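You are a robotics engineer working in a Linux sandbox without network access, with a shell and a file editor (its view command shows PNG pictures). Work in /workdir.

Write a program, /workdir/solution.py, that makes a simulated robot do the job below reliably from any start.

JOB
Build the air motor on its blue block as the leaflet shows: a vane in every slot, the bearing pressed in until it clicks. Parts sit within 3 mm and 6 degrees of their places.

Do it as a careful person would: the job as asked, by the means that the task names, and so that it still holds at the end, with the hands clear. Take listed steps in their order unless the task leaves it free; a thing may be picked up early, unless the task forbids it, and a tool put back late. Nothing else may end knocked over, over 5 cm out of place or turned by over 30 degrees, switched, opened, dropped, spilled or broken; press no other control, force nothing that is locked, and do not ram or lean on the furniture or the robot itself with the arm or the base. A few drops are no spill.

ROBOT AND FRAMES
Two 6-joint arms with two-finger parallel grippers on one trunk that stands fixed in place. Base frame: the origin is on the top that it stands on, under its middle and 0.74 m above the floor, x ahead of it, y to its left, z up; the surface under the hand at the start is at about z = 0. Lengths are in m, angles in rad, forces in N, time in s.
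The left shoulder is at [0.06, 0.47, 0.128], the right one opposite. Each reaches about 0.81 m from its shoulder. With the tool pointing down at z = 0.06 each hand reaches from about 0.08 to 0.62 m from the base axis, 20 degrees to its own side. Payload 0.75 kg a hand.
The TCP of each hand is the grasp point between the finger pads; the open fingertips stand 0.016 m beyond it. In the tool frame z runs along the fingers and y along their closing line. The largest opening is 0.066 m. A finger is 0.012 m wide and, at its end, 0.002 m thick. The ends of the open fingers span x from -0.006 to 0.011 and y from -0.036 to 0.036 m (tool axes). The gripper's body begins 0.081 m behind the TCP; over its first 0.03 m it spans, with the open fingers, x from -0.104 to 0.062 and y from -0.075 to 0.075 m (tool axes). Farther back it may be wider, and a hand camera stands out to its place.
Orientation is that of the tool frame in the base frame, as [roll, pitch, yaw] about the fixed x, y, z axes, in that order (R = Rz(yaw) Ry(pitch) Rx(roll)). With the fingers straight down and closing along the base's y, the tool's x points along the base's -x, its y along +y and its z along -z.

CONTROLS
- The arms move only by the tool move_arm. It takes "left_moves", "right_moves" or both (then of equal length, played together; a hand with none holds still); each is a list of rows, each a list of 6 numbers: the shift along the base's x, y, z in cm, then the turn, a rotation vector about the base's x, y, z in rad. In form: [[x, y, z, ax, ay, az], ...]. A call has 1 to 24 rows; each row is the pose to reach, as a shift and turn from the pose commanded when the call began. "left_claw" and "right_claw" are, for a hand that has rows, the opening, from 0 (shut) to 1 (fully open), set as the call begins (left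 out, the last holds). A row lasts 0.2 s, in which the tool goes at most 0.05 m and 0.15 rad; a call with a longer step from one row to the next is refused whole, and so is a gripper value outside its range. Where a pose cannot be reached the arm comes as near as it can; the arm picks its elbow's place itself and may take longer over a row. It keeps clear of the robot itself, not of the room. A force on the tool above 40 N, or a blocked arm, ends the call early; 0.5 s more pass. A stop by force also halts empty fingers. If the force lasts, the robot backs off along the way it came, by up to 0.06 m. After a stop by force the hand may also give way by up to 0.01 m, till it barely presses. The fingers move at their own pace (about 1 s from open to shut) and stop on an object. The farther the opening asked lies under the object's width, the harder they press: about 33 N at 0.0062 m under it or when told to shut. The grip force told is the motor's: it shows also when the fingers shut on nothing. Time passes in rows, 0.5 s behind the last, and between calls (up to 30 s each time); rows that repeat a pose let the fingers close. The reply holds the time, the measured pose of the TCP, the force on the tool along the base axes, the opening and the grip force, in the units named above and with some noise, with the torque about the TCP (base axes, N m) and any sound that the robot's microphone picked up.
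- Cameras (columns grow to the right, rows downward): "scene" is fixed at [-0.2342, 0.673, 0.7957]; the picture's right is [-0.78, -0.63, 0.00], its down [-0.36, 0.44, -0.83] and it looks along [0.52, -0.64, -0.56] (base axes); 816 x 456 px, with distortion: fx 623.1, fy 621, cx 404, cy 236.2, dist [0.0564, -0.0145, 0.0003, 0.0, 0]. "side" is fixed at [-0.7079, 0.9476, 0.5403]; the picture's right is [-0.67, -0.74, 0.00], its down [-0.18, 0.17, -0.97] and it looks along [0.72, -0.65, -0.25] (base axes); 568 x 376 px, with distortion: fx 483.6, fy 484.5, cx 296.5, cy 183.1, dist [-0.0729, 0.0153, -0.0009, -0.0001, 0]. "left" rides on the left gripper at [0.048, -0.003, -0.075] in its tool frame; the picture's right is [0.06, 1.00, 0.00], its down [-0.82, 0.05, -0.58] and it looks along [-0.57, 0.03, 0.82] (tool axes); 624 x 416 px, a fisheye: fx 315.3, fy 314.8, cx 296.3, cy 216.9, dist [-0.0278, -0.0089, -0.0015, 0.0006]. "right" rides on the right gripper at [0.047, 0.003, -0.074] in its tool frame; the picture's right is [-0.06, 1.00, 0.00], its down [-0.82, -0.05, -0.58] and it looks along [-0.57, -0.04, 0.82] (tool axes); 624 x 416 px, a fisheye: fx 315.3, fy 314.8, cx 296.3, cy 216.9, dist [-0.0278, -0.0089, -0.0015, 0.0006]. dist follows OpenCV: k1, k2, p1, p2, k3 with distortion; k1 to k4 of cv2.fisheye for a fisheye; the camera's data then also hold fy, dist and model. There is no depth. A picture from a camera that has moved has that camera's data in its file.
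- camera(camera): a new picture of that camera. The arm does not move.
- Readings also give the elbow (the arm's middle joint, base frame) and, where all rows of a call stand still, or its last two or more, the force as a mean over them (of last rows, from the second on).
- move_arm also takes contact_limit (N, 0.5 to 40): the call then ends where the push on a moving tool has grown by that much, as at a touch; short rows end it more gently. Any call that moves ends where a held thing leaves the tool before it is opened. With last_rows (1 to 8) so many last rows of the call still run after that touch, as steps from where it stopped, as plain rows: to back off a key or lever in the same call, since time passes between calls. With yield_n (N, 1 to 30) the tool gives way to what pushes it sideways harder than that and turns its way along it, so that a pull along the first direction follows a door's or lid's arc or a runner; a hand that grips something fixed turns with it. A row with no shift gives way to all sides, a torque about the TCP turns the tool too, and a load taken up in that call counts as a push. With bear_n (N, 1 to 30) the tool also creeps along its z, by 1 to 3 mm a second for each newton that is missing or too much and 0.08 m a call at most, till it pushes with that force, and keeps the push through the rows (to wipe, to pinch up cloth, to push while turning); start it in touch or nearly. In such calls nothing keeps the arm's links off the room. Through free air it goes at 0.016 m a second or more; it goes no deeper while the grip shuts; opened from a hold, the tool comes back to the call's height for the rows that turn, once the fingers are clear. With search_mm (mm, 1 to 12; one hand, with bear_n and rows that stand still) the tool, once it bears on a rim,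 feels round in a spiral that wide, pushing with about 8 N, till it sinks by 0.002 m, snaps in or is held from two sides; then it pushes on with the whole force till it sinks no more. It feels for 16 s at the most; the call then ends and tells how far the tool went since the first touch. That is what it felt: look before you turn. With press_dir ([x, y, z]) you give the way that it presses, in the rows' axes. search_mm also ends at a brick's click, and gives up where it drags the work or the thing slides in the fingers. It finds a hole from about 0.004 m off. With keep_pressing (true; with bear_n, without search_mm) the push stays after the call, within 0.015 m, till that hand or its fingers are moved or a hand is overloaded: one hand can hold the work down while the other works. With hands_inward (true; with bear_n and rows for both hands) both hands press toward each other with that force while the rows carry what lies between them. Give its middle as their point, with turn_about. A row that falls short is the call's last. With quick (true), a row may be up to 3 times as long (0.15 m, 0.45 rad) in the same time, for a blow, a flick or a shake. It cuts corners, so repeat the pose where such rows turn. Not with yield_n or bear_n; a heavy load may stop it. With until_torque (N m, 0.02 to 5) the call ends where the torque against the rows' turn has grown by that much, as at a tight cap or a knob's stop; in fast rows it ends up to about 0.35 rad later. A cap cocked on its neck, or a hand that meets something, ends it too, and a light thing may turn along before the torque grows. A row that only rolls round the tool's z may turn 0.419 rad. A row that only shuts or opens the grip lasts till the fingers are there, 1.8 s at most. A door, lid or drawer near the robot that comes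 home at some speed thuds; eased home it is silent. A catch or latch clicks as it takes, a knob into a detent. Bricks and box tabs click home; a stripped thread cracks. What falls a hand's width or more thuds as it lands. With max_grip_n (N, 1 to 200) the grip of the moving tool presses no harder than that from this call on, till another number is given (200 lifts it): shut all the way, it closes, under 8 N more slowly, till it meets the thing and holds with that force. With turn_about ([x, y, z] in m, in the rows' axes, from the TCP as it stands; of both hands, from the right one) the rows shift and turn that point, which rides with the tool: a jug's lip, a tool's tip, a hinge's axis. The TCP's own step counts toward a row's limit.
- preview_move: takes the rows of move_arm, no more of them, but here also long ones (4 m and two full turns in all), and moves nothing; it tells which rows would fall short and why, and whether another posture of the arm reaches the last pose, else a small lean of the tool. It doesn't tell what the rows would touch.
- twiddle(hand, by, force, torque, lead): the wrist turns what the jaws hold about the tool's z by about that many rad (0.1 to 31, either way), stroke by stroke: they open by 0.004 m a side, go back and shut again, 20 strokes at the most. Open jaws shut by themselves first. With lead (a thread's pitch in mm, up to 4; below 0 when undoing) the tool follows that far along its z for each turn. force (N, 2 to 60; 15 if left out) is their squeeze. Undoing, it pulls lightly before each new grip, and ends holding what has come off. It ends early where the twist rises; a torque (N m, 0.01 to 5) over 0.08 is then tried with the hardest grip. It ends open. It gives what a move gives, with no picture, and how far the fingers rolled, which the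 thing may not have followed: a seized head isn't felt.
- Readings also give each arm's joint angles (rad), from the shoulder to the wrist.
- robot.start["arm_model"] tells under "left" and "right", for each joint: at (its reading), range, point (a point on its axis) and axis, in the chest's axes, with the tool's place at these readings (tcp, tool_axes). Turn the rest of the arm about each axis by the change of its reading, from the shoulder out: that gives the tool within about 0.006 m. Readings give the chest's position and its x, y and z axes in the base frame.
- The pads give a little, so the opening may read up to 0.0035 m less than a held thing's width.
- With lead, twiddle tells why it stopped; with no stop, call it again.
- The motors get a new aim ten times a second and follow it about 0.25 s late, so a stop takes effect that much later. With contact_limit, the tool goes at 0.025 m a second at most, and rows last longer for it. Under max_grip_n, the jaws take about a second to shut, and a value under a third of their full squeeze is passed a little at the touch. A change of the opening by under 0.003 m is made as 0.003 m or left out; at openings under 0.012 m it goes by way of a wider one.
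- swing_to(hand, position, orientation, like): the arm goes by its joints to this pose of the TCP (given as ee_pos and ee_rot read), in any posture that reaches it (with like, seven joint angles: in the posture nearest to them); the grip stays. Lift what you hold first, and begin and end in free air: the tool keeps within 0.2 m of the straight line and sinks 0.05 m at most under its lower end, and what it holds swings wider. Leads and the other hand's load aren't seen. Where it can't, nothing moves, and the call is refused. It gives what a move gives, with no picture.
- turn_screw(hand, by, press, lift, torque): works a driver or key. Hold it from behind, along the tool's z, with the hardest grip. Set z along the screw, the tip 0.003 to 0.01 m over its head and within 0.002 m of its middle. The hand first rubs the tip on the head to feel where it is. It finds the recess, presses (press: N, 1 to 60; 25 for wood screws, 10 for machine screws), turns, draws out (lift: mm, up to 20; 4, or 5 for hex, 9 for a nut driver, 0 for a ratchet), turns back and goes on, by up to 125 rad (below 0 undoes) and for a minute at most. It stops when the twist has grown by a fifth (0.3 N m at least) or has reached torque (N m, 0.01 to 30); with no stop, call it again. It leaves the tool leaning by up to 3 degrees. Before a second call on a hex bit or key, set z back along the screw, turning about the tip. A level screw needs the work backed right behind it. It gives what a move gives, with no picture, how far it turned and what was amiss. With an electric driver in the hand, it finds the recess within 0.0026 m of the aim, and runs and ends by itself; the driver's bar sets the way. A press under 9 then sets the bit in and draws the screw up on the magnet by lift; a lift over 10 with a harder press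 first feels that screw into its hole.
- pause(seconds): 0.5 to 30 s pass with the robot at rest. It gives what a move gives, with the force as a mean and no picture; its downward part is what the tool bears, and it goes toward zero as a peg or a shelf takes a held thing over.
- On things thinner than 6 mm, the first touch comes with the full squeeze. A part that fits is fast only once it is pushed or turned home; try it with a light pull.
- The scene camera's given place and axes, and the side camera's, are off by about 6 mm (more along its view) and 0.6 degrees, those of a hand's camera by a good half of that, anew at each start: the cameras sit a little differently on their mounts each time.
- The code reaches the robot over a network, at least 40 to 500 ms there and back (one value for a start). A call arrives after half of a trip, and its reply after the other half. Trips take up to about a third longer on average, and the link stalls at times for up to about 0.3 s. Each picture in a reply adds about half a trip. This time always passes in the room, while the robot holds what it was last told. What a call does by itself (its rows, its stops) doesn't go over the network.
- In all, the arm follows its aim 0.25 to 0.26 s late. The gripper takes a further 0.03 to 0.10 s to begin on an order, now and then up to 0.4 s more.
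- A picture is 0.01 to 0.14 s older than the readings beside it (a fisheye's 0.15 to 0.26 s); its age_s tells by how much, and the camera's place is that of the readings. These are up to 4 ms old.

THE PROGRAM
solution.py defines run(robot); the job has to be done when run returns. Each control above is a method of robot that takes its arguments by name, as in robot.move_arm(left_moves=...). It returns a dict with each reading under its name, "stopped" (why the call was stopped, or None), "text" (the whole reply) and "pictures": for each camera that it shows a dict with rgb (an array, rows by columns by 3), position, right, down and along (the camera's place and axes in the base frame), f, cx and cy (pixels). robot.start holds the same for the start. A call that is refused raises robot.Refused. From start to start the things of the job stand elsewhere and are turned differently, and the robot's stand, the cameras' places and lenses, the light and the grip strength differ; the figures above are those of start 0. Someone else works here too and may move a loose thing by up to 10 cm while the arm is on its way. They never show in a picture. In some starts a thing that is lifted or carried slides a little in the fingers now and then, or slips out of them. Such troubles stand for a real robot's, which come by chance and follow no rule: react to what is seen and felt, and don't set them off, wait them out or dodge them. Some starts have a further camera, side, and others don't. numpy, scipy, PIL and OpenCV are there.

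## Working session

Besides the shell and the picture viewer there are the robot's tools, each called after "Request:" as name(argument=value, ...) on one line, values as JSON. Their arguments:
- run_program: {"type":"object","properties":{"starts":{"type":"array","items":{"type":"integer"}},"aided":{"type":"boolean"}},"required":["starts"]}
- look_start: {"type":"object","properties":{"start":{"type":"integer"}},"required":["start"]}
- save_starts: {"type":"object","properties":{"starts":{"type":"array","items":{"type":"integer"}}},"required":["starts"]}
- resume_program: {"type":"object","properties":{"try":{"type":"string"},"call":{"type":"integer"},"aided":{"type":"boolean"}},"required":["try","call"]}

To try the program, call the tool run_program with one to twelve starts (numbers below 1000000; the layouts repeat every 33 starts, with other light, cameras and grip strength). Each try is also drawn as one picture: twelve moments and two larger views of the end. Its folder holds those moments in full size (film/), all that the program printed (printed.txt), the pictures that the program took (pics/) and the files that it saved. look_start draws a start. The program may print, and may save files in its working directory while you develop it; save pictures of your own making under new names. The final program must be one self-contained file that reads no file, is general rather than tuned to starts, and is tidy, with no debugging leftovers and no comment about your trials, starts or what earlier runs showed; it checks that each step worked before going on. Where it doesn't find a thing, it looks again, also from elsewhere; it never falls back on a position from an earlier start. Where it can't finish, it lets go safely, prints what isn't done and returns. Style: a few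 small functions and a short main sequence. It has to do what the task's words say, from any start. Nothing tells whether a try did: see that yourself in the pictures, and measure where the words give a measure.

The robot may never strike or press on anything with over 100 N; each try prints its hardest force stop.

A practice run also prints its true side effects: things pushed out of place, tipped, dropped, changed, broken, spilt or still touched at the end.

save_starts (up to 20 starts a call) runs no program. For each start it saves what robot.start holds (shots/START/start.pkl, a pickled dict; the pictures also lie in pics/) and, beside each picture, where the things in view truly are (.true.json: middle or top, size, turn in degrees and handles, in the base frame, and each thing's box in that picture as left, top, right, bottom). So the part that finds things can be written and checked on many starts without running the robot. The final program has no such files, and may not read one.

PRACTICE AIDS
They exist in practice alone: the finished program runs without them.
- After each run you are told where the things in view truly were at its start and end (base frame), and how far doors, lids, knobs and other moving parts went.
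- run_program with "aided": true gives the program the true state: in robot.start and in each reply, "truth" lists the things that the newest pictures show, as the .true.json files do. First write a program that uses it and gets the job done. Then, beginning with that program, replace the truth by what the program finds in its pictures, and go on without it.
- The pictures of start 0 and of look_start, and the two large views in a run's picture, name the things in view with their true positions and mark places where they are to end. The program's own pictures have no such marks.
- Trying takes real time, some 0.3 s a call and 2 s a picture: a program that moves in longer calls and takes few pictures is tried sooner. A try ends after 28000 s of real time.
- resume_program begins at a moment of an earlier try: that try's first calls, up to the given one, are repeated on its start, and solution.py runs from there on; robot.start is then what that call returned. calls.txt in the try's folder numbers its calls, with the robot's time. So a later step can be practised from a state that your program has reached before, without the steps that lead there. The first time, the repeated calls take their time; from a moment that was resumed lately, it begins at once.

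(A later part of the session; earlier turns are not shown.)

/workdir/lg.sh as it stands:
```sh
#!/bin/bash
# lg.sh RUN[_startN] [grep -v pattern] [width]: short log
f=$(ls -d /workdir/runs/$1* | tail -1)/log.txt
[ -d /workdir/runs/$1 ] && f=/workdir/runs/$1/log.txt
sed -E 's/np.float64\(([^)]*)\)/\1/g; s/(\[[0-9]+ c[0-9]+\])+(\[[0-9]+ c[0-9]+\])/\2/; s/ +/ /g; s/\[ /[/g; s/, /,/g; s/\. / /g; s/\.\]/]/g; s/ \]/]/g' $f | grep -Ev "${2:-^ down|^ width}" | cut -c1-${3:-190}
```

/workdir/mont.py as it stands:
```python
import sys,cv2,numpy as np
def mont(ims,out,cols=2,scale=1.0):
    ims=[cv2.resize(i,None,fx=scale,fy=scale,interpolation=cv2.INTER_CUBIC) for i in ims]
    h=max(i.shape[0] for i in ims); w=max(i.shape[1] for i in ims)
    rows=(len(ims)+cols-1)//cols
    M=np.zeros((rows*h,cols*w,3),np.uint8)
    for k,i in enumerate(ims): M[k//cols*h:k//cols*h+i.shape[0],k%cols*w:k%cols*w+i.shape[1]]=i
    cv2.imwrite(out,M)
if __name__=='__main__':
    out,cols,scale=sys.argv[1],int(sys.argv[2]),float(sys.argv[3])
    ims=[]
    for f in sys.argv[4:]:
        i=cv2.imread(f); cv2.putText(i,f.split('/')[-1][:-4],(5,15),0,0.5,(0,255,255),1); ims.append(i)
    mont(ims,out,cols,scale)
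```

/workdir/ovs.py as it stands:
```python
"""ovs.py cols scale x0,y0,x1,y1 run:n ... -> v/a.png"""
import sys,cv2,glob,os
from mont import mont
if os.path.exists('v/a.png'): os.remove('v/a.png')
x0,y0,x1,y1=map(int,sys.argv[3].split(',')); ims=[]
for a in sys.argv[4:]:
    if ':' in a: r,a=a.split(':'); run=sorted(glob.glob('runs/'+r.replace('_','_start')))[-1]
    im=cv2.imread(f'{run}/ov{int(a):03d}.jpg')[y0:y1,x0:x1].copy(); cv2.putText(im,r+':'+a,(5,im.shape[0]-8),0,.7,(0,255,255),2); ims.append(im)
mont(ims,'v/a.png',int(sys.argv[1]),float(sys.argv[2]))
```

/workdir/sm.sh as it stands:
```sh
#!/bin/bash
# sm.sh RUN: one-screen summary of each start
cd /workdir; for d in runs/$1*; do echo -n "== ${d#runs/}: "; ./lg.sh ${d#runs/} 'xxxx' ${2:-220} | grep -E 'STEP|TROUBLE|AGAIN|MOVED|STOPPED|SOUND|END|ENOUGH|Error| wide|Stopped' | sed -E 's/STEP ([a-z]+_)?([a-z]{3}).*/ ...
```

```bash
cd /workdir && ./sm.sh 081 | cut -c1-900; ./lg.sh 081_start246 '^ down|^ width|push|eased' 200 | tail -50
```

```text
== 081_start234: ove;bea;par;pin;cyl;MOVED motor cylinder [0.088,0.166,0.023] 28.0 -> [0.121,0.211,0.023] 27.0 0;w;!cylinder cannot be seen;pin;rot;rot;van;van;van;van;van;van;van;pla;bea;bea;snap;END 620 1718 [cyl [0 0 53] 0/0,pin [0 25 48] -151/0,rot [0 0 61] 122/0,pla [0 0 81] 0/0,bea [0 0 85] -57/0,[(52,13.6,0),(52,14.0,0),(52,14.3,0),(52,14.8,0),(52,15.3,0),(52,17.0,0)]];
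== 081_start238: ove;bea;par;pin;cyl; AGAIN;pin;rot;rot;van;MOVED vane holder [0.157,-0.277,0.009] -91.0 -> [0.184,-0.261,0.009] -91.0 0;van;van;van;van;van;van;pla;bea;bea;snap;END 667 1838 [cyl [0 0 53] 0/0,pin [1 24 48] 122/1,rot [1 1 61] -59/0,pla [1 1 81] -2/0,bea [1 1 85] 162/0,[(52,13.9,0),(52,14.0,0),(52,14.3,0),(52,14.8,0),(52,15.0,0),(52,15.3,0)]];
== 081_start239: ove;bea;par;pin;cyl;pin;rot;rot;van;van;van;van;van;van;van;pla;bea;bea;snap;END 606 1951 [cyl [0 0 53] 0/0,pin [0 24 48] 149/0,rot [0 -1 61] -58/0,pla [0 -1 81] 0/0,bea [0 -1 85] 166/0,[(52,13.9,0),(52,14.2,0),(52,14.4,0),(52,15.0,0),(52,15.1,0),(52,15.2,0)]];
== 081_start240: ove;bea;par;pin;cyl;pin;rot;rot;van;[143 c348] AGAIN;van;van;van;van;van;van;pla;bea;bea;snap;END 683 2084 [cyl [0 0 53] 2/0,pin [0 25 49] -121/0,rot [0 0 61] -123/0,pla [0 0 81] 0/0,bea [0 0 85] 157/0,[(52,14.9,0),(52,15.1,0),(52,15.3,0),(52,15.6,0),(52,16.2,0),(52,17.0,0)]];
== 081_start241: ove;bea;par;pin;cyl;SLIP;MOVED motor cylinder [0.17,0.296,0.023] 92.0 -> [0.194,0.287,0.023] 88.0 0;!cylinder has slipped from the fingers;pin;rot;w;rot;van;van;van;van;[197 c483] AGAIN;[201 c491] AGAIN;van;van;van;pla;MOVED front end plate [0.306,-0.431,0.006] 24.0 -> [0.288,-0.368,0.006] 26.0 0;w;!front plate cannot be seen;bea;bea;snap;END 722 2033 [cyl [0 1 53] 0/0,pin [1 25 48] -125/0,rot [0 1 61] -118/0,pla [0 1 81] 0/0,bea [0 1 85] -20/0,[(52,13.9,0),(52,14.1,0),(52,14.2,0),(52,14.2,0),(52,15.2,0),(52,16.3,0)]];
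== 081_start242: ove;bea;par;pin;cyl;pin;rot;rot;van;[134 c311] AGAIN;van;van;van;van;van;van;pla;bea;bea;snap;END 616 1804 [cyl [0 0 53] 0/0,pin [0 25 48] -147/0,rot [0 0 61] 0/0,pla [0 0 81] 2/0,bea [0 0 85] -169/0,[(52,13.9,0),(52,13.9,0),(52,14.0,0),(52,14.0,0),(52,14.4,0),(52,15.7,0)]];
== 081_start243: ove;bea;par;pin;w;cyl;pin;rot;w;rot;van;van;van;van;van;van;van;pla;bea;bea;snap;END 629 2045 [cyl [0 0 53] 0/0,pin [1 25 48] 149/1,rot [0 0 61] 60/0,pla [0 0 81] -2/0,bea [0 0 85] -102/0,[(52,13.4,0),(52,14.0,0),(52,14.3,0),(52,14.4,0),(52,15.0,0),(52,16.0,0)]];
== 081_start244: ove;bea;par;pin;cyl;pin;rot;rot;van;van;van;van;van;van;van;pla;bea;bea;snap;END 611 1639 [cyl [-1 0 53] 0/0,pin [-1 25 48] -122/0,rot [0 0 61] 58/0,pla [0 1 81] 0/0,bea [0 1 85] -128/0,[(52,13.0,0),(52,14.0,0),(52,14.3,0),(52,14.8,0),(52,14.8,0),(52,15.3,0)]];
== 081_start245: ove;bea;par;pin;cyl;w;pin;rot;rot;van;MOVED vane holder [0.175,-0.29,0.009] -95.0 -> [0.205,-0.281,0.011] -94.0 0;van;van;van;van;van;van;pla;bea;bea;snap;END 643 1687 [cyl [1 1 53] 0/0,pin [1 25 48] 122/1,rot [0 0 61] 0/0,pla [0 0 81] 0/0,bea [0 0 85] 27/0,[(52,13.6,0),(52,13.9,0),(52,14.1,0),(52,14.2,0),(52,14.3,0),(52,16.1,0)]];
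== 081_start246: ove;bea;par;pin;w;!pin cannot be seen;w;!pin cannot be seen;w;!pin cannot be seen;w;w;!pin cannot be seen;Stopped;END 191 479 [pin [1 26 56] -152/3,[]];
== 081_start247: ove;bea;par;pin;cyl;pin;rot;rot;van;[134 c308] AGAIN;van;[152 c349] AGAIN;van;van;van;van;[237 c580] AGAIN;[242 c589] AGAIN;van;pla;SLIP;thud;!arm met something on its way;bea;bea;snap;END 780 2421 [cyl [1 0 53] 0/0,pin [0 25 48] -91/1,rot [0 0 61] 124/0,pla [0 0 81] 0/0,bea [0 0 85] 119/0,[(52,15.0,0),(52,15.0,0),(52,15.2,0),(52,16.1,0),(52,16.1,0),(52,17.5,0)]];
== 081_start248: ove;bea;par;pin;cyl;pin;rot;SLIP;!rotor has slipped from the fingers;STOPPED;rot;van;van;[156 c443] AGAIN;[160 c450] AGAIN;van;[180 c496] AGAIN;van;van;van;van;pla;MOVED front end plate [0.107,0.008,0.006] 133.0 -> [0.075,-0.053,0.006] 131.0 0;w;!front plate cannot be seen;bea;bea;snap;END 801 2378 [cyl [0 0 53] 0/0,pin [1 25 48] -90/1,rot [0 0 61] 0/0,pla [0 0 81] 0/0,bea [0 0 85] 45/0,[(52,13.5,0),(52,14.3,0),(52,14.9,0),(52,14.9,0),(52,16.3,0),(52,17.1,0)]];
seek front plate [(79,6),(78,5),(71,7),(69,6),(26,151)]
 guesses front plate [0.6,0.74,0.74,0.74]
[35 c89] spot front plate True 132 101 [-0.13 2.63] true-off [-6 1] -0
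seek rotor [(78,7),(75,7),(72,9),(65,7),(63,7)]
 guesses rotor [0.6,0.72,0.72,0.72]
[36 c91] spot rotor True 126 93 [-0.23 -1.49] true-off [-7 -1] -60
seek bearing [(86,8),(85,6),(82,7),(82,7),(68,4)]
 guesses bearing [0.6,0.95]
[37 c93] spot bearing True 78 78 [1.44 1.48] true-off [-6 0] 34
CHECKPOINT s3 call 93
STEP set_pin
 guesses pin stand [0.6,0.94]
[38 c97] spot pin stand True 86 85 [-0.14 0.14] true-off [-5 -5] 1
plan pin left 3.32 lean 0.45 [-0.69 0.1 2.18 -0.57 0.67 1.41] [-1.07 0.68 1.15 0.42 1.01 -0.99]
[39 c100] settle pin [0.3 -0 11.3 17.4 -0.6] [(35,34),(45,43)]
[40 c102] settle pin [-1.2 0.1 -1.3 3 -1] [(38,37),(45,43)]
[41 c104] settle pin [1.1 -0.7 0.1 4.2 0] [(37,37),(45,43)]
[42 c107] round [-0.07 -1.8 -0.66 2.13 -2.46] [(34,33),(45,44)]
[43 c110] guesses pin [0.79,0.5,0.09,-0.11,0.49,0.51,0.22,-0.06]
 held 47 47 [0.16 0.04 -0.13 3.67 -0.43] true [6 5 0] tilt 0
[44 c113] guesses pin [0.84,0.55,0.1,-0.09,0.54,0.56,0.32,-0.04]
 peek pin 47 47 [-0.08 0.04 0.09 4.87 -0.05] true [6 5 -0] tilt 2 
[45 c115] settle pin [2.1 -2.1 10.5 6.2 -3.3] [(128,104),(47,45)]
[46 c117] settle pin [-0.6 1.4 -1.2 2.5 0.6] [(116,96),(47,47)]
[47 c119] settle pin [-1 -0.4 0.4 3.7 0.6] [(118,95),(47,45)]
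[48 c121] settle pin [-0.8 0.6 -0.6 4.9 -2.5] [(118,95),(47,46)]
[49 c123] lower pin 12.4 [0.5 0 1 3.2 -0.5] 1.9 [(111,86),(38,38)] true [6 5 -2] tilt 1
[60 c147] wide [('block',102,94),('pin',49,13)][61 c147] -> [0 0 0] [(101,94),(49,14)]
lost sight [('block',101,94),('pin',49,14)]
TROUBLE set_pin the pin cannot be seen
 truth [('block',[416,14,17],0),('cylinder',[117,296,23],0),('pin',[402,-8,56],3),('rotor',[238,-41,42],0),('vane',[265,-179,28],0),('vane',[263,-215,28],0),('vane',[261,-251,28],0),('vane',[258,-287,
plan pin right 1.96 lean 0.3 [0.9 0.62 1.22 0.08 0.98 -0.16] [0.9 0.62 1.22 0.08 0.98 -0.16]
[62 c160] wide [('block',138,125),('pin',49,10)][63 c160] -> [0 0 0] [(139,126),(49,11)]
lost sight [('block',139,126),('pin',49,11)]
TROUBLE set_pin the pin cannot be seen
 truth [('block',[416,14,17],0),('cylinder',[117,296,23],0),('pin',[402,-8,56],3),('rotor',[238,-41,42],0),('vane',[265,-179,28],0),('vane',[263,-215,28],0),('vane',[261,-251,28],0),('vane',[258,-287,
plan pin right 1.96 lean 0.3 [0.9 0.62 1.22 0.08 0.98 -0.16] [0.9 0.62 1.22 0.08 0.98 -0.16]
[64 c170] wide [('block',137,126),('pin',49,11)][65 c170] -> [0 5 0] [(136,127),(49,17)]
lost sight [('block',136,127),('pin',49,17)]
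TROUBLE set_pin the pin cannot be seen
 truth [('block',[416,14,17],0),('cylinder',[117,296,23],0),('pin',[402,-8,56],3),('rotor',[238,-41,42],0),('vane',[265,-179,28],0),('vane',[263,-215,28],0),('vane',[261,-251,28],0),('vane',[258,-287,
plan pin right 2.0 lean 0.45 [0.9 0.55 1.4 0.13 0.74 -0.2] [0.9 0.55 1.4 0.13 0.74 -0.2]
[66 c180] wide [('block',135,123),('pin',49,12)][67 c180] -> [-0.98 0.46 0.02] [(134,125),(49,25)]
 settle pin [6.2 0.3 20.4 6.3 26.8] [(134,125),(49,25)]
[68 c182] wide [('block',138,121),('pin',49,15)][69 c182] -> [0 0 0] [(137,121),(49,16)]
lost sight [('block',137,121),('pin',49,16)]
TROUBLE set_pin the pin cannot be seen
 truth [('block',[416,14,17],0),('cylinder',[117,296,23],0),('pin',[402,-8,56],3),('rotor',[238,-41,42],0),('vane',[265,-179,28],0),('vane',[263,-215,28],0),('vane',[261,-251,28],0),('vane',[258,-287,
Stopped,as the pin cannot be seen Not done: set pin,set cylinder,press pin,set rotor,square rotor,set vane,set vane,set vane,set vane,set vane,set vane,check vanes,set plate,set bearing,press bearing
END 191 479 cam 114 move 308 cpu 36 ['pin [1 26 56] -152/3',[]]
```

```bash
cd /workdir && ./lg.sh 081_start246 'xxx' 170 | grep -E "push|eased" | tail -8; python ovs.py 2 0.6 0,0,1248,832 081_246:60 62 67 68
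```

```text
[51 c127] push 2.5 [0.54 0.09 13.55] [-7.07 -1.04 2.81] [-4.0,8.0,5.1] [1 -3 2 -0 -3 1] ['pin [0 26 61] -151/1']
[52 c129] push 5.0 [0.58 0 13.53] [-0.44 3.7 5.71] [-5.6,12.2,5.4] [2 -6 5 -1 -7 -1] ['pin [-1 25 61] -151/1']
[53 c131] push 7.5 [0.15 0.25 10.36] [-2.17 4.78 2.65] [7.5,-11.6,14.9] [3 -4 -1 -3 -1 -1] ['pin [0 26 58] -152/2']
[54 c133] push 7.5 [0.14 0.27 9.54] [-3.96 5.6 2.9] [6.4,-8.0,15.6] [4 -3 -0 -6 -3 -2] ['pin [0 26 57] -151/2']
[55 c135] push 7.5 [0.11 0.28 9.55] [-4.64 5.48 3.26] [6.4,-7.8,15.3] [6 -4 -0 -11 -3 -1] ['pin [0 26 57] -151/2']
[56 c137] push 10.0 [-0.1 0.46 8.1] [-5.6 4.18 6.22] [0.4,5.9,12.3] [7 -6 -1 -15 -2 1] ['pin [1 25 56] -152/3']
[57 c139] push 10.0 [-0.32 0.47 8.19] [-4.07 0.81 7.09] [6.5,-8.5,17.9] [8 -7 1 -18 -4 -3] ['pin [2 25 56] -152/3']
[58 c141] eased [-0.35 0.38 8.13] [0.49 -2.41 -4.14] [6.2,-13.7,6.8] ['pin [1 26 56] -152/3']
```

View /workdir/v/a.png

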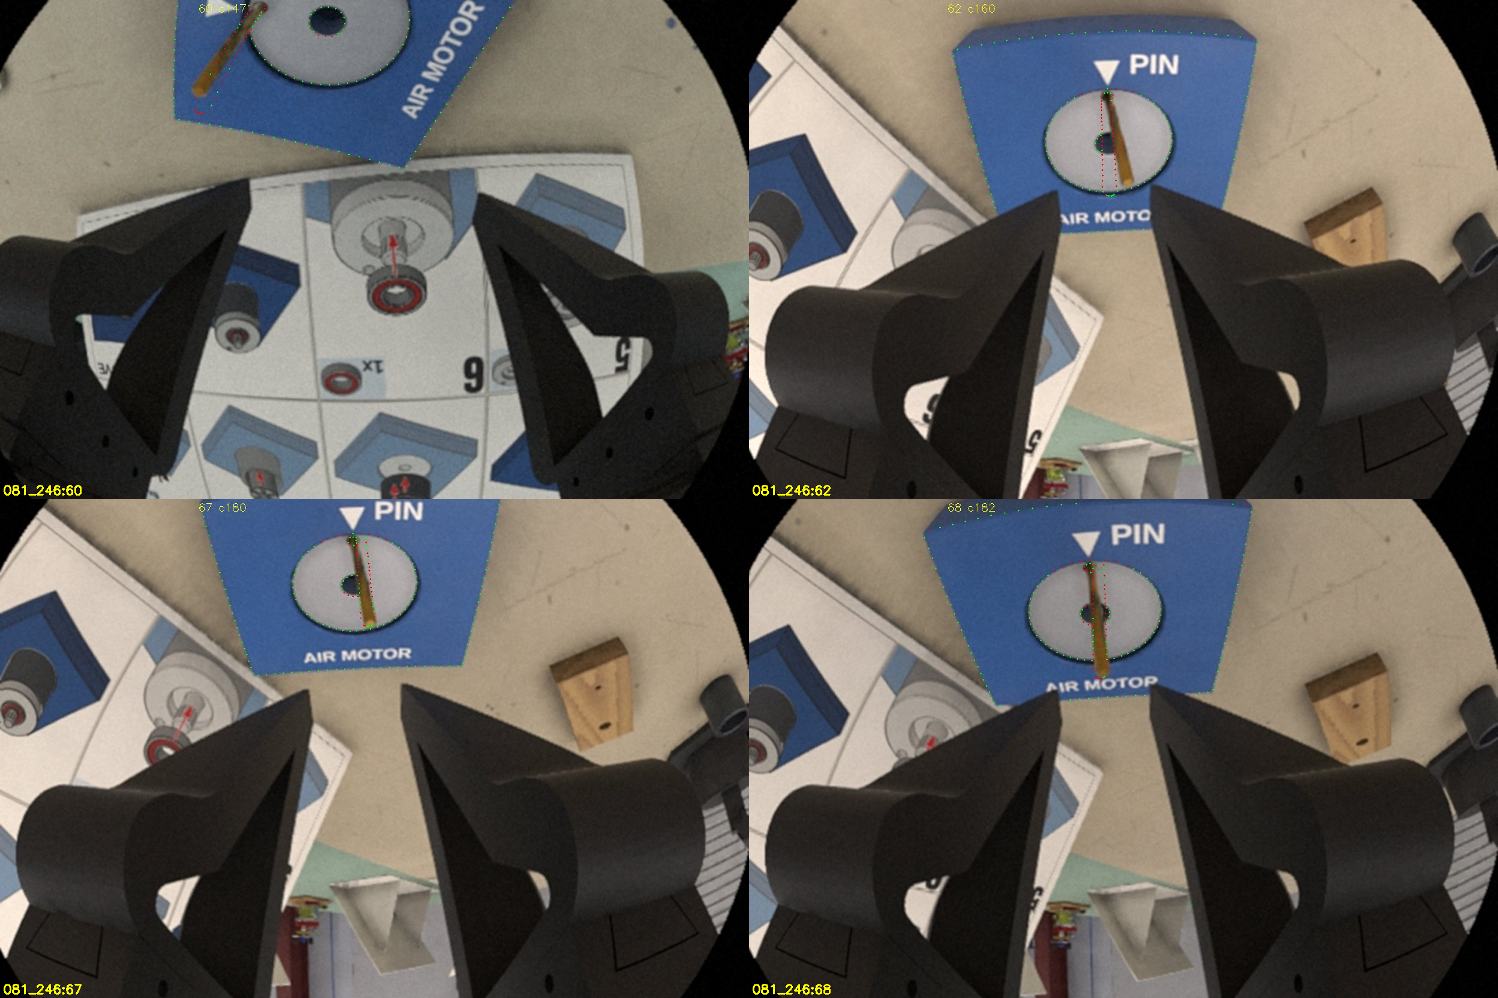

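```bash
cd /workdir && cat src/c_outlines.py
```

```text
# ---------------------------------------------------------------- outlines (sizes in mm)

ANY, BRIGHT = np.zeros(3), np.ones(3) / 3
BLUE, RED, BRASS, BROWN = np.array([[-1, 0, 1], [1, -0.5, -0.5], [0.6, 0, -1.2], [1, -1.4, 0]])
STEEL = np.array([0, 0, 1.0])
ROTOR_DRUMS = ((19.3, 12, 56), (6, 0, 82))
HOLDER_SLOTS = 36 * (np.arange(6) - 2.5)
VANE_PLACES = [flat(x * MM, 0, np.pi / 2, 0.006) for x in HOLDER_SLOTS]


def curve(points, tangents, colour):
    """Outline rows: point, tangent, and the colour that falls from the tangent's left to its right."""
    return np.hstack([points * MM, np.broadcast_to(tangents, points.shape), np.broadcast_to(colour, points.shape)])


def arc(middle, radius, colour, n, start=0.0, end=TURN):
    a = start + (end - start) * (np.arange(n) + 0.5) / n
    out = np.stack([np.cos(a), np.sin(a), 0 * a], 1)
    return curve(np.array(middle) + radius * out, np.cross([0, 0, 1], out), colour)


def line(a, b, colour, n):
    a, b = np.array(a, float), np.array(b, float)
    return curve(a + (b - a) * (np.arange(n)[:, None] + 0.5) / n, (b - a) / np.linalg.norm(b - a), colour)


def oblong(x, y, z, colour, spacing, fewest=1):
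    corners = np.array([(x, -y, z), (x, y, z), (-x, y, z), (-x, -y, z), (x, -y, z)])
    return np.vstack([line(a, b, colour, max(fewest, int(np.linalg.norm(b - a) / spacing)))
                      for a, b in zip(corners, corners[1:])])


def flanks(eye, radius, low, high, colour, n, foot=0):
    """The two lines where an eye sees the side of an upright round bar end, and foot points of its lower rim."""
    half = np.arccos(min(radius / (np.hypot(eye[0], eye[1]) + 1e-9), 1))
    ends = bearing_of(eye) + np.array([-half, half])
    (x0, x1), (y0, y1) = radius * np.cos(ends), radius * np.sin(ends)
    rows = np.vstack([line((x1, y1, low), (x1, y1, high), colour, n), line((x0, y0, high), (x0, y0, low), colour, n),
                      arc((0, 0, low), radius, colour, foot, *ends)])
    return rows if half > 0.3 else rows[:0]


def box_rim(eye, half, colour, spacing):
    """The rim of a box that stands on the origin, as an eye sees it."""
    half, middle = np.array(half), np.array([0, 0, half[2]])
    faces = np.vstack([np.eye(3), -np.eye(3)])
    facing = faces @ (eye - middle) > np.tile(half, 2)
    rows = []
    for front in faces[facing]:
        for back in faces[~facing]:
            along, centre = np.cross(front, back) * half, middle + (front + back) * half
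            if along.any():
                rows.append(line(centre - along, centre + along, colour, max(int(2 * np.abs(along).max() / spacing), 6)))
    return np.vstack(rows)


def placed(T, outline):
    return np.hstack([apply(T, outline[:, :3]), outline[:, 3:6] @ T[:3, :3].T, outline[:, 6:]])


def seen_through(outline, eye, middle, radius):
    """What an eye sees of an outline through a level, round opening above it."""
    points = outline[:, :3] / MM
    crossings = points + (eye - points) * (middle[2] - points[:, 2:]) / (eye[2] - points[:, 2:])
    return outline[np.linalg.norm(crossings - middle, axis=1) < radius]


def block_outline(eye):
    rim = arc((0, 0, 31.55), 28.66, [1, 0, 0], 50)
    return np.vstack([oblong(60, 55, 34, BLUE, 5), seen_through(rim, eye, (0, 0, 34), 31.3),
                      arc((0, 0, 31.55), 6.3, -BRIGHT, 16), arc((0, 24.7, 31.55), 2.17, -BRIGHT, 10)])


def pin_hole(z):
    """Both rims of the chamfer; either may show more clearly."""
    return np.vstack([arc((0, 24.7, z), radius, -BRIGHT, 9) for radius in (2.22, 2.85)])


def cylinder_outline(eye):
    bottom = seen_through(arc((0, -2.95, 0), 23.4, ANY, 30), eye, (0, -2.95, 45), 22)
    return np.vstack([arc((0, 0, 45), 28.9, ANY, 50), arc((0, -2.95, 45), 23.7, ANY, 30), bottom,
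                      pin_hole(45), flanks(eye, 29, 0, 45, ANY, 8, 16)])


def rotor_face(rim):
    sector = np.vstack([line((8.7, 2.2, 56), (18.4, 2.2, 56), BRIGHT, 4), line((18.4, -2.2, 56), (8.7, -2.2, 56), BRIGHT, 4),
                        arc((0, 0, 56), 19.35, rim, 5, 0.2, TURN / 6 - 0.2)])
    return np.vstack([placed(spin(k * TURN / 6), sector) for k in range(6)])


def rotor_outline(eye):
    outline = np.vstack([rotor_face(ANY), arc((0, 0, 83), 4.9, ANY, 14), flanks(eye, 6, 59, 80, ANY, 6),
                         flanks(eye, 19.6, 12.3, 55, ANY, 6, 20)])
    return outline[in_sight(outline[:, :3], eye * MM, ROTOR_DRUMS)]


def lying_rotor_outline(eye):
    near = bearing_of(eye)
    outline = np.vstack([flanks(eye, 19.8, 14, 54, ANY, 7), flanks(eye, 6, 60, 81, ANY, 9),
                         *[arc((0, 0, z), radius, ANY, n, near - 1.3, near + 1.3)
                           for z, radius, n in ((12.3, 19.7, 15), (55.8, 19.7, 15), (82.7, 5.2, 6))]])
    return outline[in_sight(outline[:, :3], eye * MM, ROTOR_DRUMS)]


def lying_rotor_pattern():
    shaft = placed(flat(0.028, 0, 0), oblong(13.5, 5.5, 22, BLUE, 2.5))
    body = placed(flat(-0.0075, 0, 0), oblong(22, 17, 30, BLUE, 4))
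    return [shaft[shaft[:, 0] > 0.015], body[(body[:, 0] < 0.014) | (np.abs(body[:, 1]) > 0.007)]]


def lying_cylinder_outline(eye):
    near = bearing_of(eye)
    ends = [arc((0, 0, z), 28.9, ANY, 24, near - 1.35, near + 1.35) for z in (0, 45) if (eye[2] - z) * (z - 1) < 0]
    faces = [arc((0, 0, z), 28.9, ANY, 24, near + 1.45, near + TURN - 1.45) for z in (0, 45) if (eye[2] - z) * (z - 1) >= 0]
    return np.vstack([flanks(eye, 29, 1, 44, ANY, 16), *ends, *faces])


def plate_outline(eye):
    return np.vstack([arc((0, 0, 11.6), 28.9, ANY, 50), arc((0, 0, 11.6), 14.5, -BRIGHT, 30),
                      arc((0, 0, 6.1), 6.47, ANY, 14), pin_hole(12), flanks(eye, 29, 0.5, 11, ANY, 1, 18)])


def bearing_outline(eye):
    return np.vstack([arc((0, 0, 8), 11.5, RED, 36), arc((0, 0, 8), 8.23, -RED, 26), arc((0, 0, 8), 6.42, ANY, 16)])


def pin_outline(eye):
    near, far = bearing_of(eye), bearing_of(-eye)
    return np.vstack([arc((0, 0, 0.2), 1.6, ANY, 7, near - 1, near + 1), flanks(eye, 2, 1, 20, ANY, 7),
                      arc((0, 0, 68), 1.6, BRASS, 7, far - 1, far + 1), flanks(eye, 2, 21, 67, BRASS, 17)])


def vane_outline(eye):
    return box_rim(eye, (5.5, 1.5, 22), BROWN, 2.2)


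def pin_stand_outline(eye):
    return np.vstack([oblong(65, 32, 19, -BLUE, 5), arc((-30, 0, 19), 6.4, -BRIGHT, 16)])


def vane_holder_outline(eye):
    near = [(x, np.copysign(1, eye[0] - x)) for x in HOLDER_SLOTS]
    slots = [line((x + 2.45 * side, -6 * side, 18), (x + 2.45 * side, 6 * side, 18), -BRIGHT, 4) for x, side in near]
    return np.vstack([oblong(112, 23, 18, -BLUE, 6, 16), *slots])


def finger_edges(opening, sign):
    """Corners along one finger's silhouette in the hand camera, in the tool frame."""
    corners = np.array([(-31.9, 8.5, -69.4), (-16.64, 4.21, -27.05), (-1.36, -0.08, 15.27), (8.56, 0.33, 16.43),
                        (14.77, 15.39, -15.99), (21, 30.5, -48.4)])
    return (corners + [0, opening / MM / 2, 0]) * [1, sign, 1]


def fingers_outline(opening):
    return np.vstack([line(*finger_edges(opening, sign)[k:k + 2], sign * BRIGHT, n)
                      for sign in (1, -1) for k, n in ((1, 16), (2, 6), (3, 16))])


def leaflet_rows(half, shares, n):
    """Level lines across the leaflet at some shares of its height."""
    return np.vstack([line((-half, 153 * k - 96, 262 * k), (half, 153 * k - 96, 262 * k), ANY, n) for k in shares])


def leaflet_outline(eye):
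    return leaflet_rows(210, np.linspace(0, 1, 16), 22)


# ---------------------------------------------------------------- the things

TRUNK = np.vstack([arc((-0.33 * np.clip(z - 90, 0, 480), 0, z), 54 if z < 60 else 30 if z < 100 else 22,
                       ANY, 24 if z < 100 else 12) for z in range(10, 700, 20)])[:, :3]
TIPS = pose((0.0036, 0, 0.012))
SIXTH = TURN / 6
SLOTS, ALL_ROUND = np.arange(6) * SIXTH, np.arange(24) * TURN / 24
ROUND_SIDES = [spin(yaw) for yaw in ALL_ROUND]
FLAT_SIDES = [flat(x, 0, yaw) for x in (0.003, -0.003) for yaw in (0, np.pi)]
LYING = np.array([1, 1, 0.1, 1, 1, 20]) * MM
SLIDING = np.array([1.2, 0.3, 2.5, 15, 70, 25]) * MM
STANDING = np.array([0.4, 0.4, 0.3, 30, 30, 0]) * MM


class Thing:
    """Something seen by its outline. Its pose counts from its parent: the table (None), a hand or another thing.

    drums are its solid round parts (radius, low, high), and deck hides what sticks in it below that height.
    pattern holds the level edges to search for, at the given turns and step.
    mark is a hole (middle, radius) that tells how it is turned, among the multiples of an angle.
    size is a part's width between the fingers, its height, the height at which it is held and the opening to take it with.
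    fallen lists how it may lie other than upright.
    """

    play = LYING

    def __init__(self, name, outline, drums=(), deck=-np.inf, pattern=(), turns=(0,), step=0.002, mark=None,
                 size=(0, 0, 0, 0)):
        self.name, self.outline, self.drums, self.deck = name, outline, drums, deck
        self.pattern, self.turns, self.step, self.mark, self.fallen = pattern, turns, step, mark, []
        self.width, self.height, self.hold, self.opening = np.array(size) * MM
        self.sides = ROUND_SIDES if drums else FLAT_SIDES
        self.put(None, None, np.zeros(6))

    def put(self, parent, at, spread):
        self.parent, self.at, self.cov = parent, at, np.diag(np.square(spread) + 1e-12)
        self.seen, self.fitting, self.clarity, self.found = 0, 0, 0, False
        return self

    def doubt(self, share):
        self.cov = self.cov + np.diag(np.square(share * (SLIDING if self.held else self.play)))

    def shifted(self, x):
        """Held things slide and turn about the fingertips, others about their own origin."""
        change = pose(x[:3], x[3:])
        return TIPS @ change @ inverse(TIPS) @ self.at if self.held else self.at @ change

    @property
    def held(self):
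        return isinstance(self.parent, Arm)

    @property
    def lying(self):
        return self.parent in self.fallen

    @property
    def base(self):
        """The thing that stands on the table and carries this one."""
        return self.parent.base if isinstance(self.parent, Thing) else self

    @property
    def known(self):
        return self.base.at is not None

    @property
    def pose(self):
        return self.at if self.parent is None else self.parent.pose @ self.at

    @property
    def points(self):
        rims = [arc((0, 0, z), radius, ANY, 16) for radius, low, high in self.drums for z in (high, (low + high) / 2)]
        return apply(self.pose, np.vstack([self.outline(np.array([200, 100, 300])), *rims])[:, :3])

    @property
    def share(self):
        return self.fitting / (self.seen + 4)


class Fallen(Thing):
    """The look of a part that has tipped over by an angle, with its foot at a place. Its flat pattern tips with it."""

    def __init__(self, name, outline, foot, angle, pattern):
        self.laid = pose(np.array(foot) * MM, (0, angle, 0))
        if angle < np.pi / 2:
            self.play, pattern = np.array([2, 2, 5, 1, 100, 100]) * MM, [placed(self.laid, np.vstack(pattern))]
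            pattern[0][:, 2] = pattern[0][:, 2].round(2)
        super().__init__(name, partial(self.tipped, outline), pattern=pattern, turns=np.arange(0, TURN, 0.15))

    def tipped(self, outline, eye):
        return placed(self.laid, outline(apply(inverse(self.laid), eye * MM) / MM))


class Bench:
    """The two arms and what is known of the things on the table."""

    def __init__(self, robot):
        self.robot, self.arms = robot, [Arm(robot, side, self) for side in ('right', 'left')]
        self.leaflet = Thing('leaflet', leaflet_outline, turns=np.arange(-2.1, -1, 0.04))
        self.block = Thing('block', block_outline, deck=33, turns=np.arange(0, np.pi, 0.06), step=0.003,
                           pattern=[oblong(60, 55, 34, BLUE, 8), arc((0, 0, 32), 29, -BLUE, 30)],
                           mark=((0, 24.7, 31.5), 2.2, np.pi / 2), size=(120, 34, 0, 0))
        self.holder = Thing('vane holder', vane_holder_outline, deck=19, turns=np.arange(0, np.pi, 0.04), step=0.003,
                            pattern=[oblong(112, 23, 18, -BLUE, 8, 12)], size=(46, 18, 11, 60))
        self.stand = Thing('pin stand', pin_stand_outline, deck=20, turns=np.arange(0, np.pi, 0.06), step=0.003,
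                           pattern=[oblong(65, 32, 19, -BLUE, 7)], mark=((-30, 0, 19), 6.4, np.pi))
        self.cylinder = Thing('cylinder', cylinder_outline, [(29, 0, 45)], turns=np.arange(8) * TURN / 8, pattern=[
            arc((0, 0, 45), 29, -BRIGHT, 30), arc((0, 0, 0), 29, -BRIGHT, 30), arc((0, 0, 45), 29, BLUE, 24),
            arc((0, -3, 45), 23.5, -BLUE, 24)], mark=((0, 24.7, 45), 2.2, 0.01), size=(58, 45, 30, 66))
        self.plate = Thing('front plate', plate_outline, [(28.7, 0, 12)], step=0.0015, pattern=[
            arc((0, 0, 12), 29, BLUE, 40), arc((0, 0, 12), 29, BRIGHT, 30), arc((0, 0, 6), 6.5, -BRIGHT, 12)],
            mark=((0, 24.7, 12), 2.2, 0.01), size=(57.5, 12, 6.5, 66))
        self.rotor = Thing('rotor', rotor_outline, ROTOR_DRUMS, turns=np.arange(8) * TURN / 48, step=0.0015,
                           pattern=[rotor_face(STEEL), arc((0, 0, 56), 19.5, BLUE, 24)], size=(12, 83, 70, 34))
        self.rotor.fallen = [Fallen('lying rotor', lying_rotor_outline, (-41.5, 0, 20), np.pi / 2, lying_rotor_pattern())]
        self.cylinder.fallen = [Fallen('lying cylinder', lying_cylinder_outline, (-22.5, 0, 29), np.pi / 2, [
            oblong(x, y, 29, -BRIGHT, 5) for x, y in ((23, 29), (27, 32))])]
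        self.plate.fallen = [Fallen('leaning plate', plate_outline, (0, 0, z), angle, [
            arc((0, 0, 12), 29, BRIGHT, 30), arc((0, 0, 12), 14.5, -BRIGHT, 14), arc((0, 0, 6), 6.5, -BRIGHT, 14)])
            for z, angle in ((54, 0.8), (18, 0.7), (10, 0.35))]
        self.bearing = Thing('bearing', bearing_outline, [(13.8, 0, 8)], step=0.0012, size=(28, 8, 6, 46),
                             pattern=[arc((0, 0, 8), 11.8, RED, 30), arc((0, 0, 8), 7.8, -RED, 20)])
        self.loose = [self.block, self.holder, self.stand, self.cylinder, self.plate, self.rotor, self.bearing]
        self.pin = Thing('pin', pin_outline, [(2, 0, 68)], size=(4, 68, 27, 24))
        self.pin.put(self.stand, pose((0.038, 0, 0.005)), STANDING * 1.5)
        self.vanes = [Thing('vane', vane_outline, size=(3, 44, 36, 20)) for _ in HOLDER_SLOTS]
        for vane, place in zip(self.vanes, VANE_PLACES):
            vane.put(self.holder, place, STANDING + LYING * [0.4, 0.4, 0, 0, 0, 2])
        self.things, self.stack = [self.leaflet, *self.loose, self.pin, *self.vanes], [self.block]
        self.movable, self.active = [self.holder, self.cylinder, self.plate, self.bearing], None

    @property
    def carried(self):
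        return [thing for thing in self.things if thing.held]

    def nearest(self, point):
        """The arm that carries something, or else the one nearest to a point."""
        return min([part.parent for part in self.carried] or self.arms, key=lambda arm: np.linalg.norm(arm.shoulder - point))

    def obstacles(self, but=None):
        """Points on the robot's trunk and on the known things that are not in a hand, but for one and what it bears."""
        return np.vstack([TRUNK, *[thing.points for thing in self.things
                                   if thing.known and not thing.held and but not in (thing, thing.base)]])
```

```bash
cd /workdir && cat lib.py && cat src/b_pictures.py | sed -n 60,130p && grep -n "def best_guess" -A22 src/e_finding.py && grep -n "def snapshot" -A12 src/*.py
```

```text
import glob,pickle,json
LASTSCORE=[]; exec(''.join(l for f in sorted(glob.glob('/workdir/src/*.py')) for l in open(f) if not l.rstrip().endswith('#D') or 'LASTSCORE' in l))
from mont import mont
from lay import things as true_things
np.set_printoptions(precision=2,suppress=True,linewidth=180)
def start(s): return pickle.load(open(f'/workdir/shots/{s}/start.pkl','rb'))
def draw(pic,uvs,scale=2,crop=None):
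    im=cv2.resize(pic.rgb[...,::-1].astype(np.uint8),None,fx=scale,fy=scale,interpolation=cv2.INTER_CUBIC)
    for k,uv in enumerate(uvs):
        for u in uv:
            if np.all(np.abs(u)<5000): cv2.circle(im,tuple(int(x) for x in np.round((u+.5)*scale-.5)),1,[(0,255,0),(0,0,255),(0,255,255),(255,0,255)][k%4],-1)
    if crop is not None: im=im[int(crop[1]*scale):int(crop[3]*scale),int(crop[0]*scale):int(crop[2]*scale)]
    return im
def tflat(t,z=0): return flat(t['centre'][0],t['centre'][1],np.radians(t['yaw']),z)
class _U(pickle.Unpickler):
    def persistent_load(s,k): return None if k=='robot' else globals()[k[2:]]
def load(run,tag):
    st=_U(open(sorted(glob.glob(f'/workdir/runs/{run}*/state_{tag}.pkl'))[-1],'rb')).load()[0]
    for p in [v[1] for v in st.get('views',[])]+st.get('pics',[])+([st['scene']] if 'scene' in st else []): p.rgb=p.rgb.astype(np.float32); p.mask=p.mask.astype(np.float32)
    return st
class Fake:
    def __init__(s,n): s.start=start(n)
def layout(n):
    """Bench with true places (things hidden in start pictures are taken from the same layout's other shots)."""
    b=Bench(Fake(n)); th=true_things(n)
    extra=json.load(open('/workdir/extra.json')) if glob.glob('/workdir/extra.json') else {}
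    for t,name in ((b.block,'motor bench block'),(b.cylinder,'motor cylinder'),(b.rotor,'motor rotor'),(b.plate,'front end plate'),(b.bearing,'ball bearing'),(b.holder,'vane holder'),(b.leaflet,'air motor leaflet'),(b.stand,'dowel pin')):
        if name in th: t.put(None,tflat(th[name][0]),LYING); t.truth=th[name][0]
    if b.stand.at is not None:
        b.stand.at=b.stand.at@pose((-.038,0,0)); b.pin.put(b.stand,pose((.038,0,.005)),LYING)
    if b.holder.at is not None:
        for k,v in enumerate(b.vanes): v.put(b.holder,flat(0.036*(k-2.5),0,np.pi/2,0.006),LYING)
    for t, v in ((b.pin, (4, 68, 27, 24)), (b.cylinder, (58, 45, 30, 66)), (b.rotor, (12, 83, 70, 34)), (b.plate, (57.5, 12, 6.5, 66)), (b.bearing, (28, 8, 6, 46)), *[(v, (3, 44, 36, 20)) for v in b.vanes]):
        t.width, t.height, t.hold, t.opening = np.array(v) * MM
    return b
def shot(run, call):
    """camera data of a call of a run"""
    import os
    run=sorted(glob.glob('/workdir/runs/'+run+'*'))[-1]
    calls=[int(l.split()[0]) for l in open(run+'/calls.txt') if l.split()[-1]=='camera']
    files=[f for f in sorted(glob.glob(run+'/pics/*.png'), key=lambda f: int(os.path.basename(f).split('_')[0])) if not os.path.basename(f).startswith('000')]
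    f=files[calls[-len(files):].index(call)]
    d=json.load(open(f[:-4]+'.json')); d['rgb']=cv2.imread(f)[...,::-1]; return d
class Replay:
    def __init__(s,d): s.d=d
    def camera(s,camera): return dict(pictures={camera:s.d})
def goto(arm, d):
    """puts the arm's readings where a recorded picture was taken, and has its camera give that picture"""
    T = Picture(d).eye @ inverse(arm.mount)
    arm.reply = dict(arm.reply); arm.reply[arm.side + '_ee_pos'] = T[:3, 3]
    arm.reply[arm.side + '_ee_rot'] = Rotation.from_matrix(T[:3, :3]).as_euler('xyz'); arm.slack = np.zeros(6); arm.robot = Replay(d)
def side_of(run, call):
    run = sorted(glob.glob('/workdir/runs/' + run + '*'))[-1]
    return [m[1] for m in map(eval, open(run + '/moves.txt')) if m[0] < call][-1]
def fresh(b):
    class R: start = start(0)
    for t, f in zip(b.things, Bench(R).things):
        for k, v in vars(f).items():
            if k not in ('parent', 'at', 'cov', 'fallen', 'mark', 'found', 'seen', 'fitting', 'clarity'): setattr(t, k, v)
    return b
def tr(run, call):
    st = _U(open(f'/workdir/runs/{run}/tr_{call:03d}.pkl', 'rb')).load()[0]
    fresh(st['arm'].bench); st['arm'].robot = Replay(shot(run, call)); return st['arm'], st['things']
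        a, b, c = strength[:, :-2], strength[:, 1:-1], strength[:, 2:]
        peaks = np.sqrt(np.maximum(b - 3, 0)) * (b >= a) * (b > c) * free[:, 1:-1]
        best = np.arange(len(uv)), np.argmax(peaks * np.exp(-0.5 * (steps[1:-1] / reach) ** 2), 1)
        a, b, c = a[best], b[best], c[best]
        offset = steps[best[1] + 1] + 0.25 * np.clip((a - c) / np.minimum(a - 2 * b + c, -1e-6), -1, 1)
        return uv + offset[:, None] * normal, normal, free[:, len(steps) // 2], np.minimum(peaks[best] ** 2 / 15, 1)


def contrast(fall, colours):
    """How far a colour falls: along the given weights, or in any way where these are zero."""
    grey = fall.mean(-1)
    anyway = np.sqrt(grey ** 2 + 2 * np.sum((fall - grey[..., None]) ** 2, -1))
    return np.where(np.any(colours != 0, -1), np.sum(fall * colours, -1), anyway)


def in_sight(points, eye, drums):
    """Which points an eye sees past upright drums (radius, low, high in mm)."""
    ray, clear = eye - points, np.ones(len(points), bool)
    for radius, low, high in (np.reshape(drums, (-1, 3)) + [-0.4, 0.4, -0.4]) * MM:
        enters, leaves = np.clip(np.sort((np.array([[low], [high]]) - points[:, 2]) / (ray[:, 2] + 1e-12), 0), 0, 1)
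        nearest = np.clip(-np.sum(points[:, :2] * ray[:, :2], 1) / (np.sum(ray[:, :2] ** 2, 1) + 1e-12), enters, leaves)
        clear &= (enters == leaves) | (np.linalg.norm(points[:, :2] + nearest[:, None] * ray[:, :2], axis=1) > radius)
    return clear


def visible_outlines(things, frames):
    """Each thing's outline in its own frame, without what the others hide of it."""
    outlines = []
    for thing, frame in zip(things, frames):
        outline = thing.outline(inverse(frame)[:3, 3] / MM)
        for other, back in zip(things, map(inverse, frames)):
            if other is not thing:
                points = apply(back @ frame, outline[:, :3])
                outline = outline[(points[:, 2] > other.deck * MM) & in_sight(points, back[:3, 3], other.drums)]
        outlines.append(outline)
    return outlines


def adjust(picture, things, frames, cov, reaches):
    """Fits x, with prior covariance cov, so that the things' outlines at frames(x) lie on the picture's edges.

    Each outline may also look a little thicker or thinner than it is.
    Returns x, its covariance, and for each thing how many outline points are in view, how many fit,
    and how clearly its level edges show, which are the ones that tell of a slide in the fingers.
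    """
    n, count = len(cov), len(things)
    root, z = np.linalg.cholesky(cov) @ np.eye(n, n + count), np.zeros(n + count)
    for reach in reaches:
        outlines = visible_outlines(things, frames(root @ z))
        owner = np.repeat(np.arange(count), [len(outline) for outline in outlines])
        found, normal, seen, strength = picture.edges(np.vstack(list(map(placed, frames(root @ z), outlines))), reach)

        def misses(y):
            points = np.vstack([apply(T, outline[:, :3]) for T, outline in zip(frames(root @ y), outlines)])
            return np.sum((picture.pixels(points) - found) * normal, 1) + 0.25 * y[n + owner]

        before = misses(z)
        J = np.stack([(misses(z + d) - before) / 1e-3 for d in 1e-3 * np.eye(len(z))], 1)
        step = np.zeros(len(z))
        for scale in reach / np.array([2, 3, 4, 4]):
            weight = (seen & (strength > 0)) / (1 + ((before + J @ step) / scale) ** 2) ** 2 / scale ** 2
            H = (J.T * weight) @ J + np.eye(len(z))
            step = -np.linalg.solve(H, (J.T * weight) @ before + z)
        z = z + step
    fits, level = seen & (strength > 0) & (np.abs(misses(z)) < 1), normal[:, 1] ** 2
    counts = [(int(seen[own].sum()), int(fits[own].sum()),
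               (fits * strength)[own] @ level[own] / (seen[own] @ level[own] + 4))
              for own in owner == np.arange(count)[:, None]]
    return root @ z, root @ np.linalg.inv(H) @ root.T, counts


98:def best_guess(arm, picture, things, guesses, least, reaches):
99-    """Fits the things from each guess at the held or else the lowest one's pose; keeps the best fit that beats least."""
100-    thing, before = things[-1 if things[-1].held else 0], snapshot(arm, picture, *things)
101-    fits, former = [(least, before)], thing.at
102-    for at in guesses:
103-        if max(share for share, _ in fits) < 0.9:
104-            recall(before)
105-            thing.at = at
106-            thing.doubt(1 if thing.held else 2)
107-            arm.look(picture, things, reaches)
108-            turn_anew(picture, thing)
109-            arm.look(picture, things, NEAR)
110-            fits.append((credit(thing, picture, former) if thing.held else thing.share, snapshot(arm, picture, *things)))
111-    if len(fits) > 1 and (least < 0.9 or not thing.held): print(' guesses', thing.name, [round(f[0], 2) for f in fits])  #D
112-    best = max(fits, key=first)[1]
113-    recall(best)
114-    return best is not before
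115-
116-
117-def facing(thing, at, yaw):
118-    """A pose or, for a thing that looks alike from both ends, its half turn if that is nearer to a yaw."""
119-    return at @ spin(np.pi * (thing.turns[-1] < np.pi and abs(wrap(yaw_of(at) - yaw)) > np.pi / 2))
120-
src/e_finding.py:82:def snapshot(*objects):
src/e_finding.py-83-    return [(item, dict(vars(item))) for item in objects]
src/e_finding.py-84-
src/e_finding.py-85-
src/e_finding.py-86-def recall(states):
src/e_finding.py-87-    for item, state in states:
src/e_finding.py-88-        vars(item).update(state)
src/e_finding.py-89-
src/e_finding.py-90-
src/e_finding.py-91-def credit(part, picture, former):
src/e_finding.py-92-    """How well a held part fits; less for a long slide, and for one that would not show at a slender part's foot."""
src/e_finding.py-93-    moved = np.abs(miss(part.at, former)) @ [0, 0, 10, 0.5, 0]
src/e_finding.py-94-    feet = picture.pixels(apply(inverse(picture.eye) @ part.parent.pose, [part.at[:3, 3], former[:3, 3]]))
```

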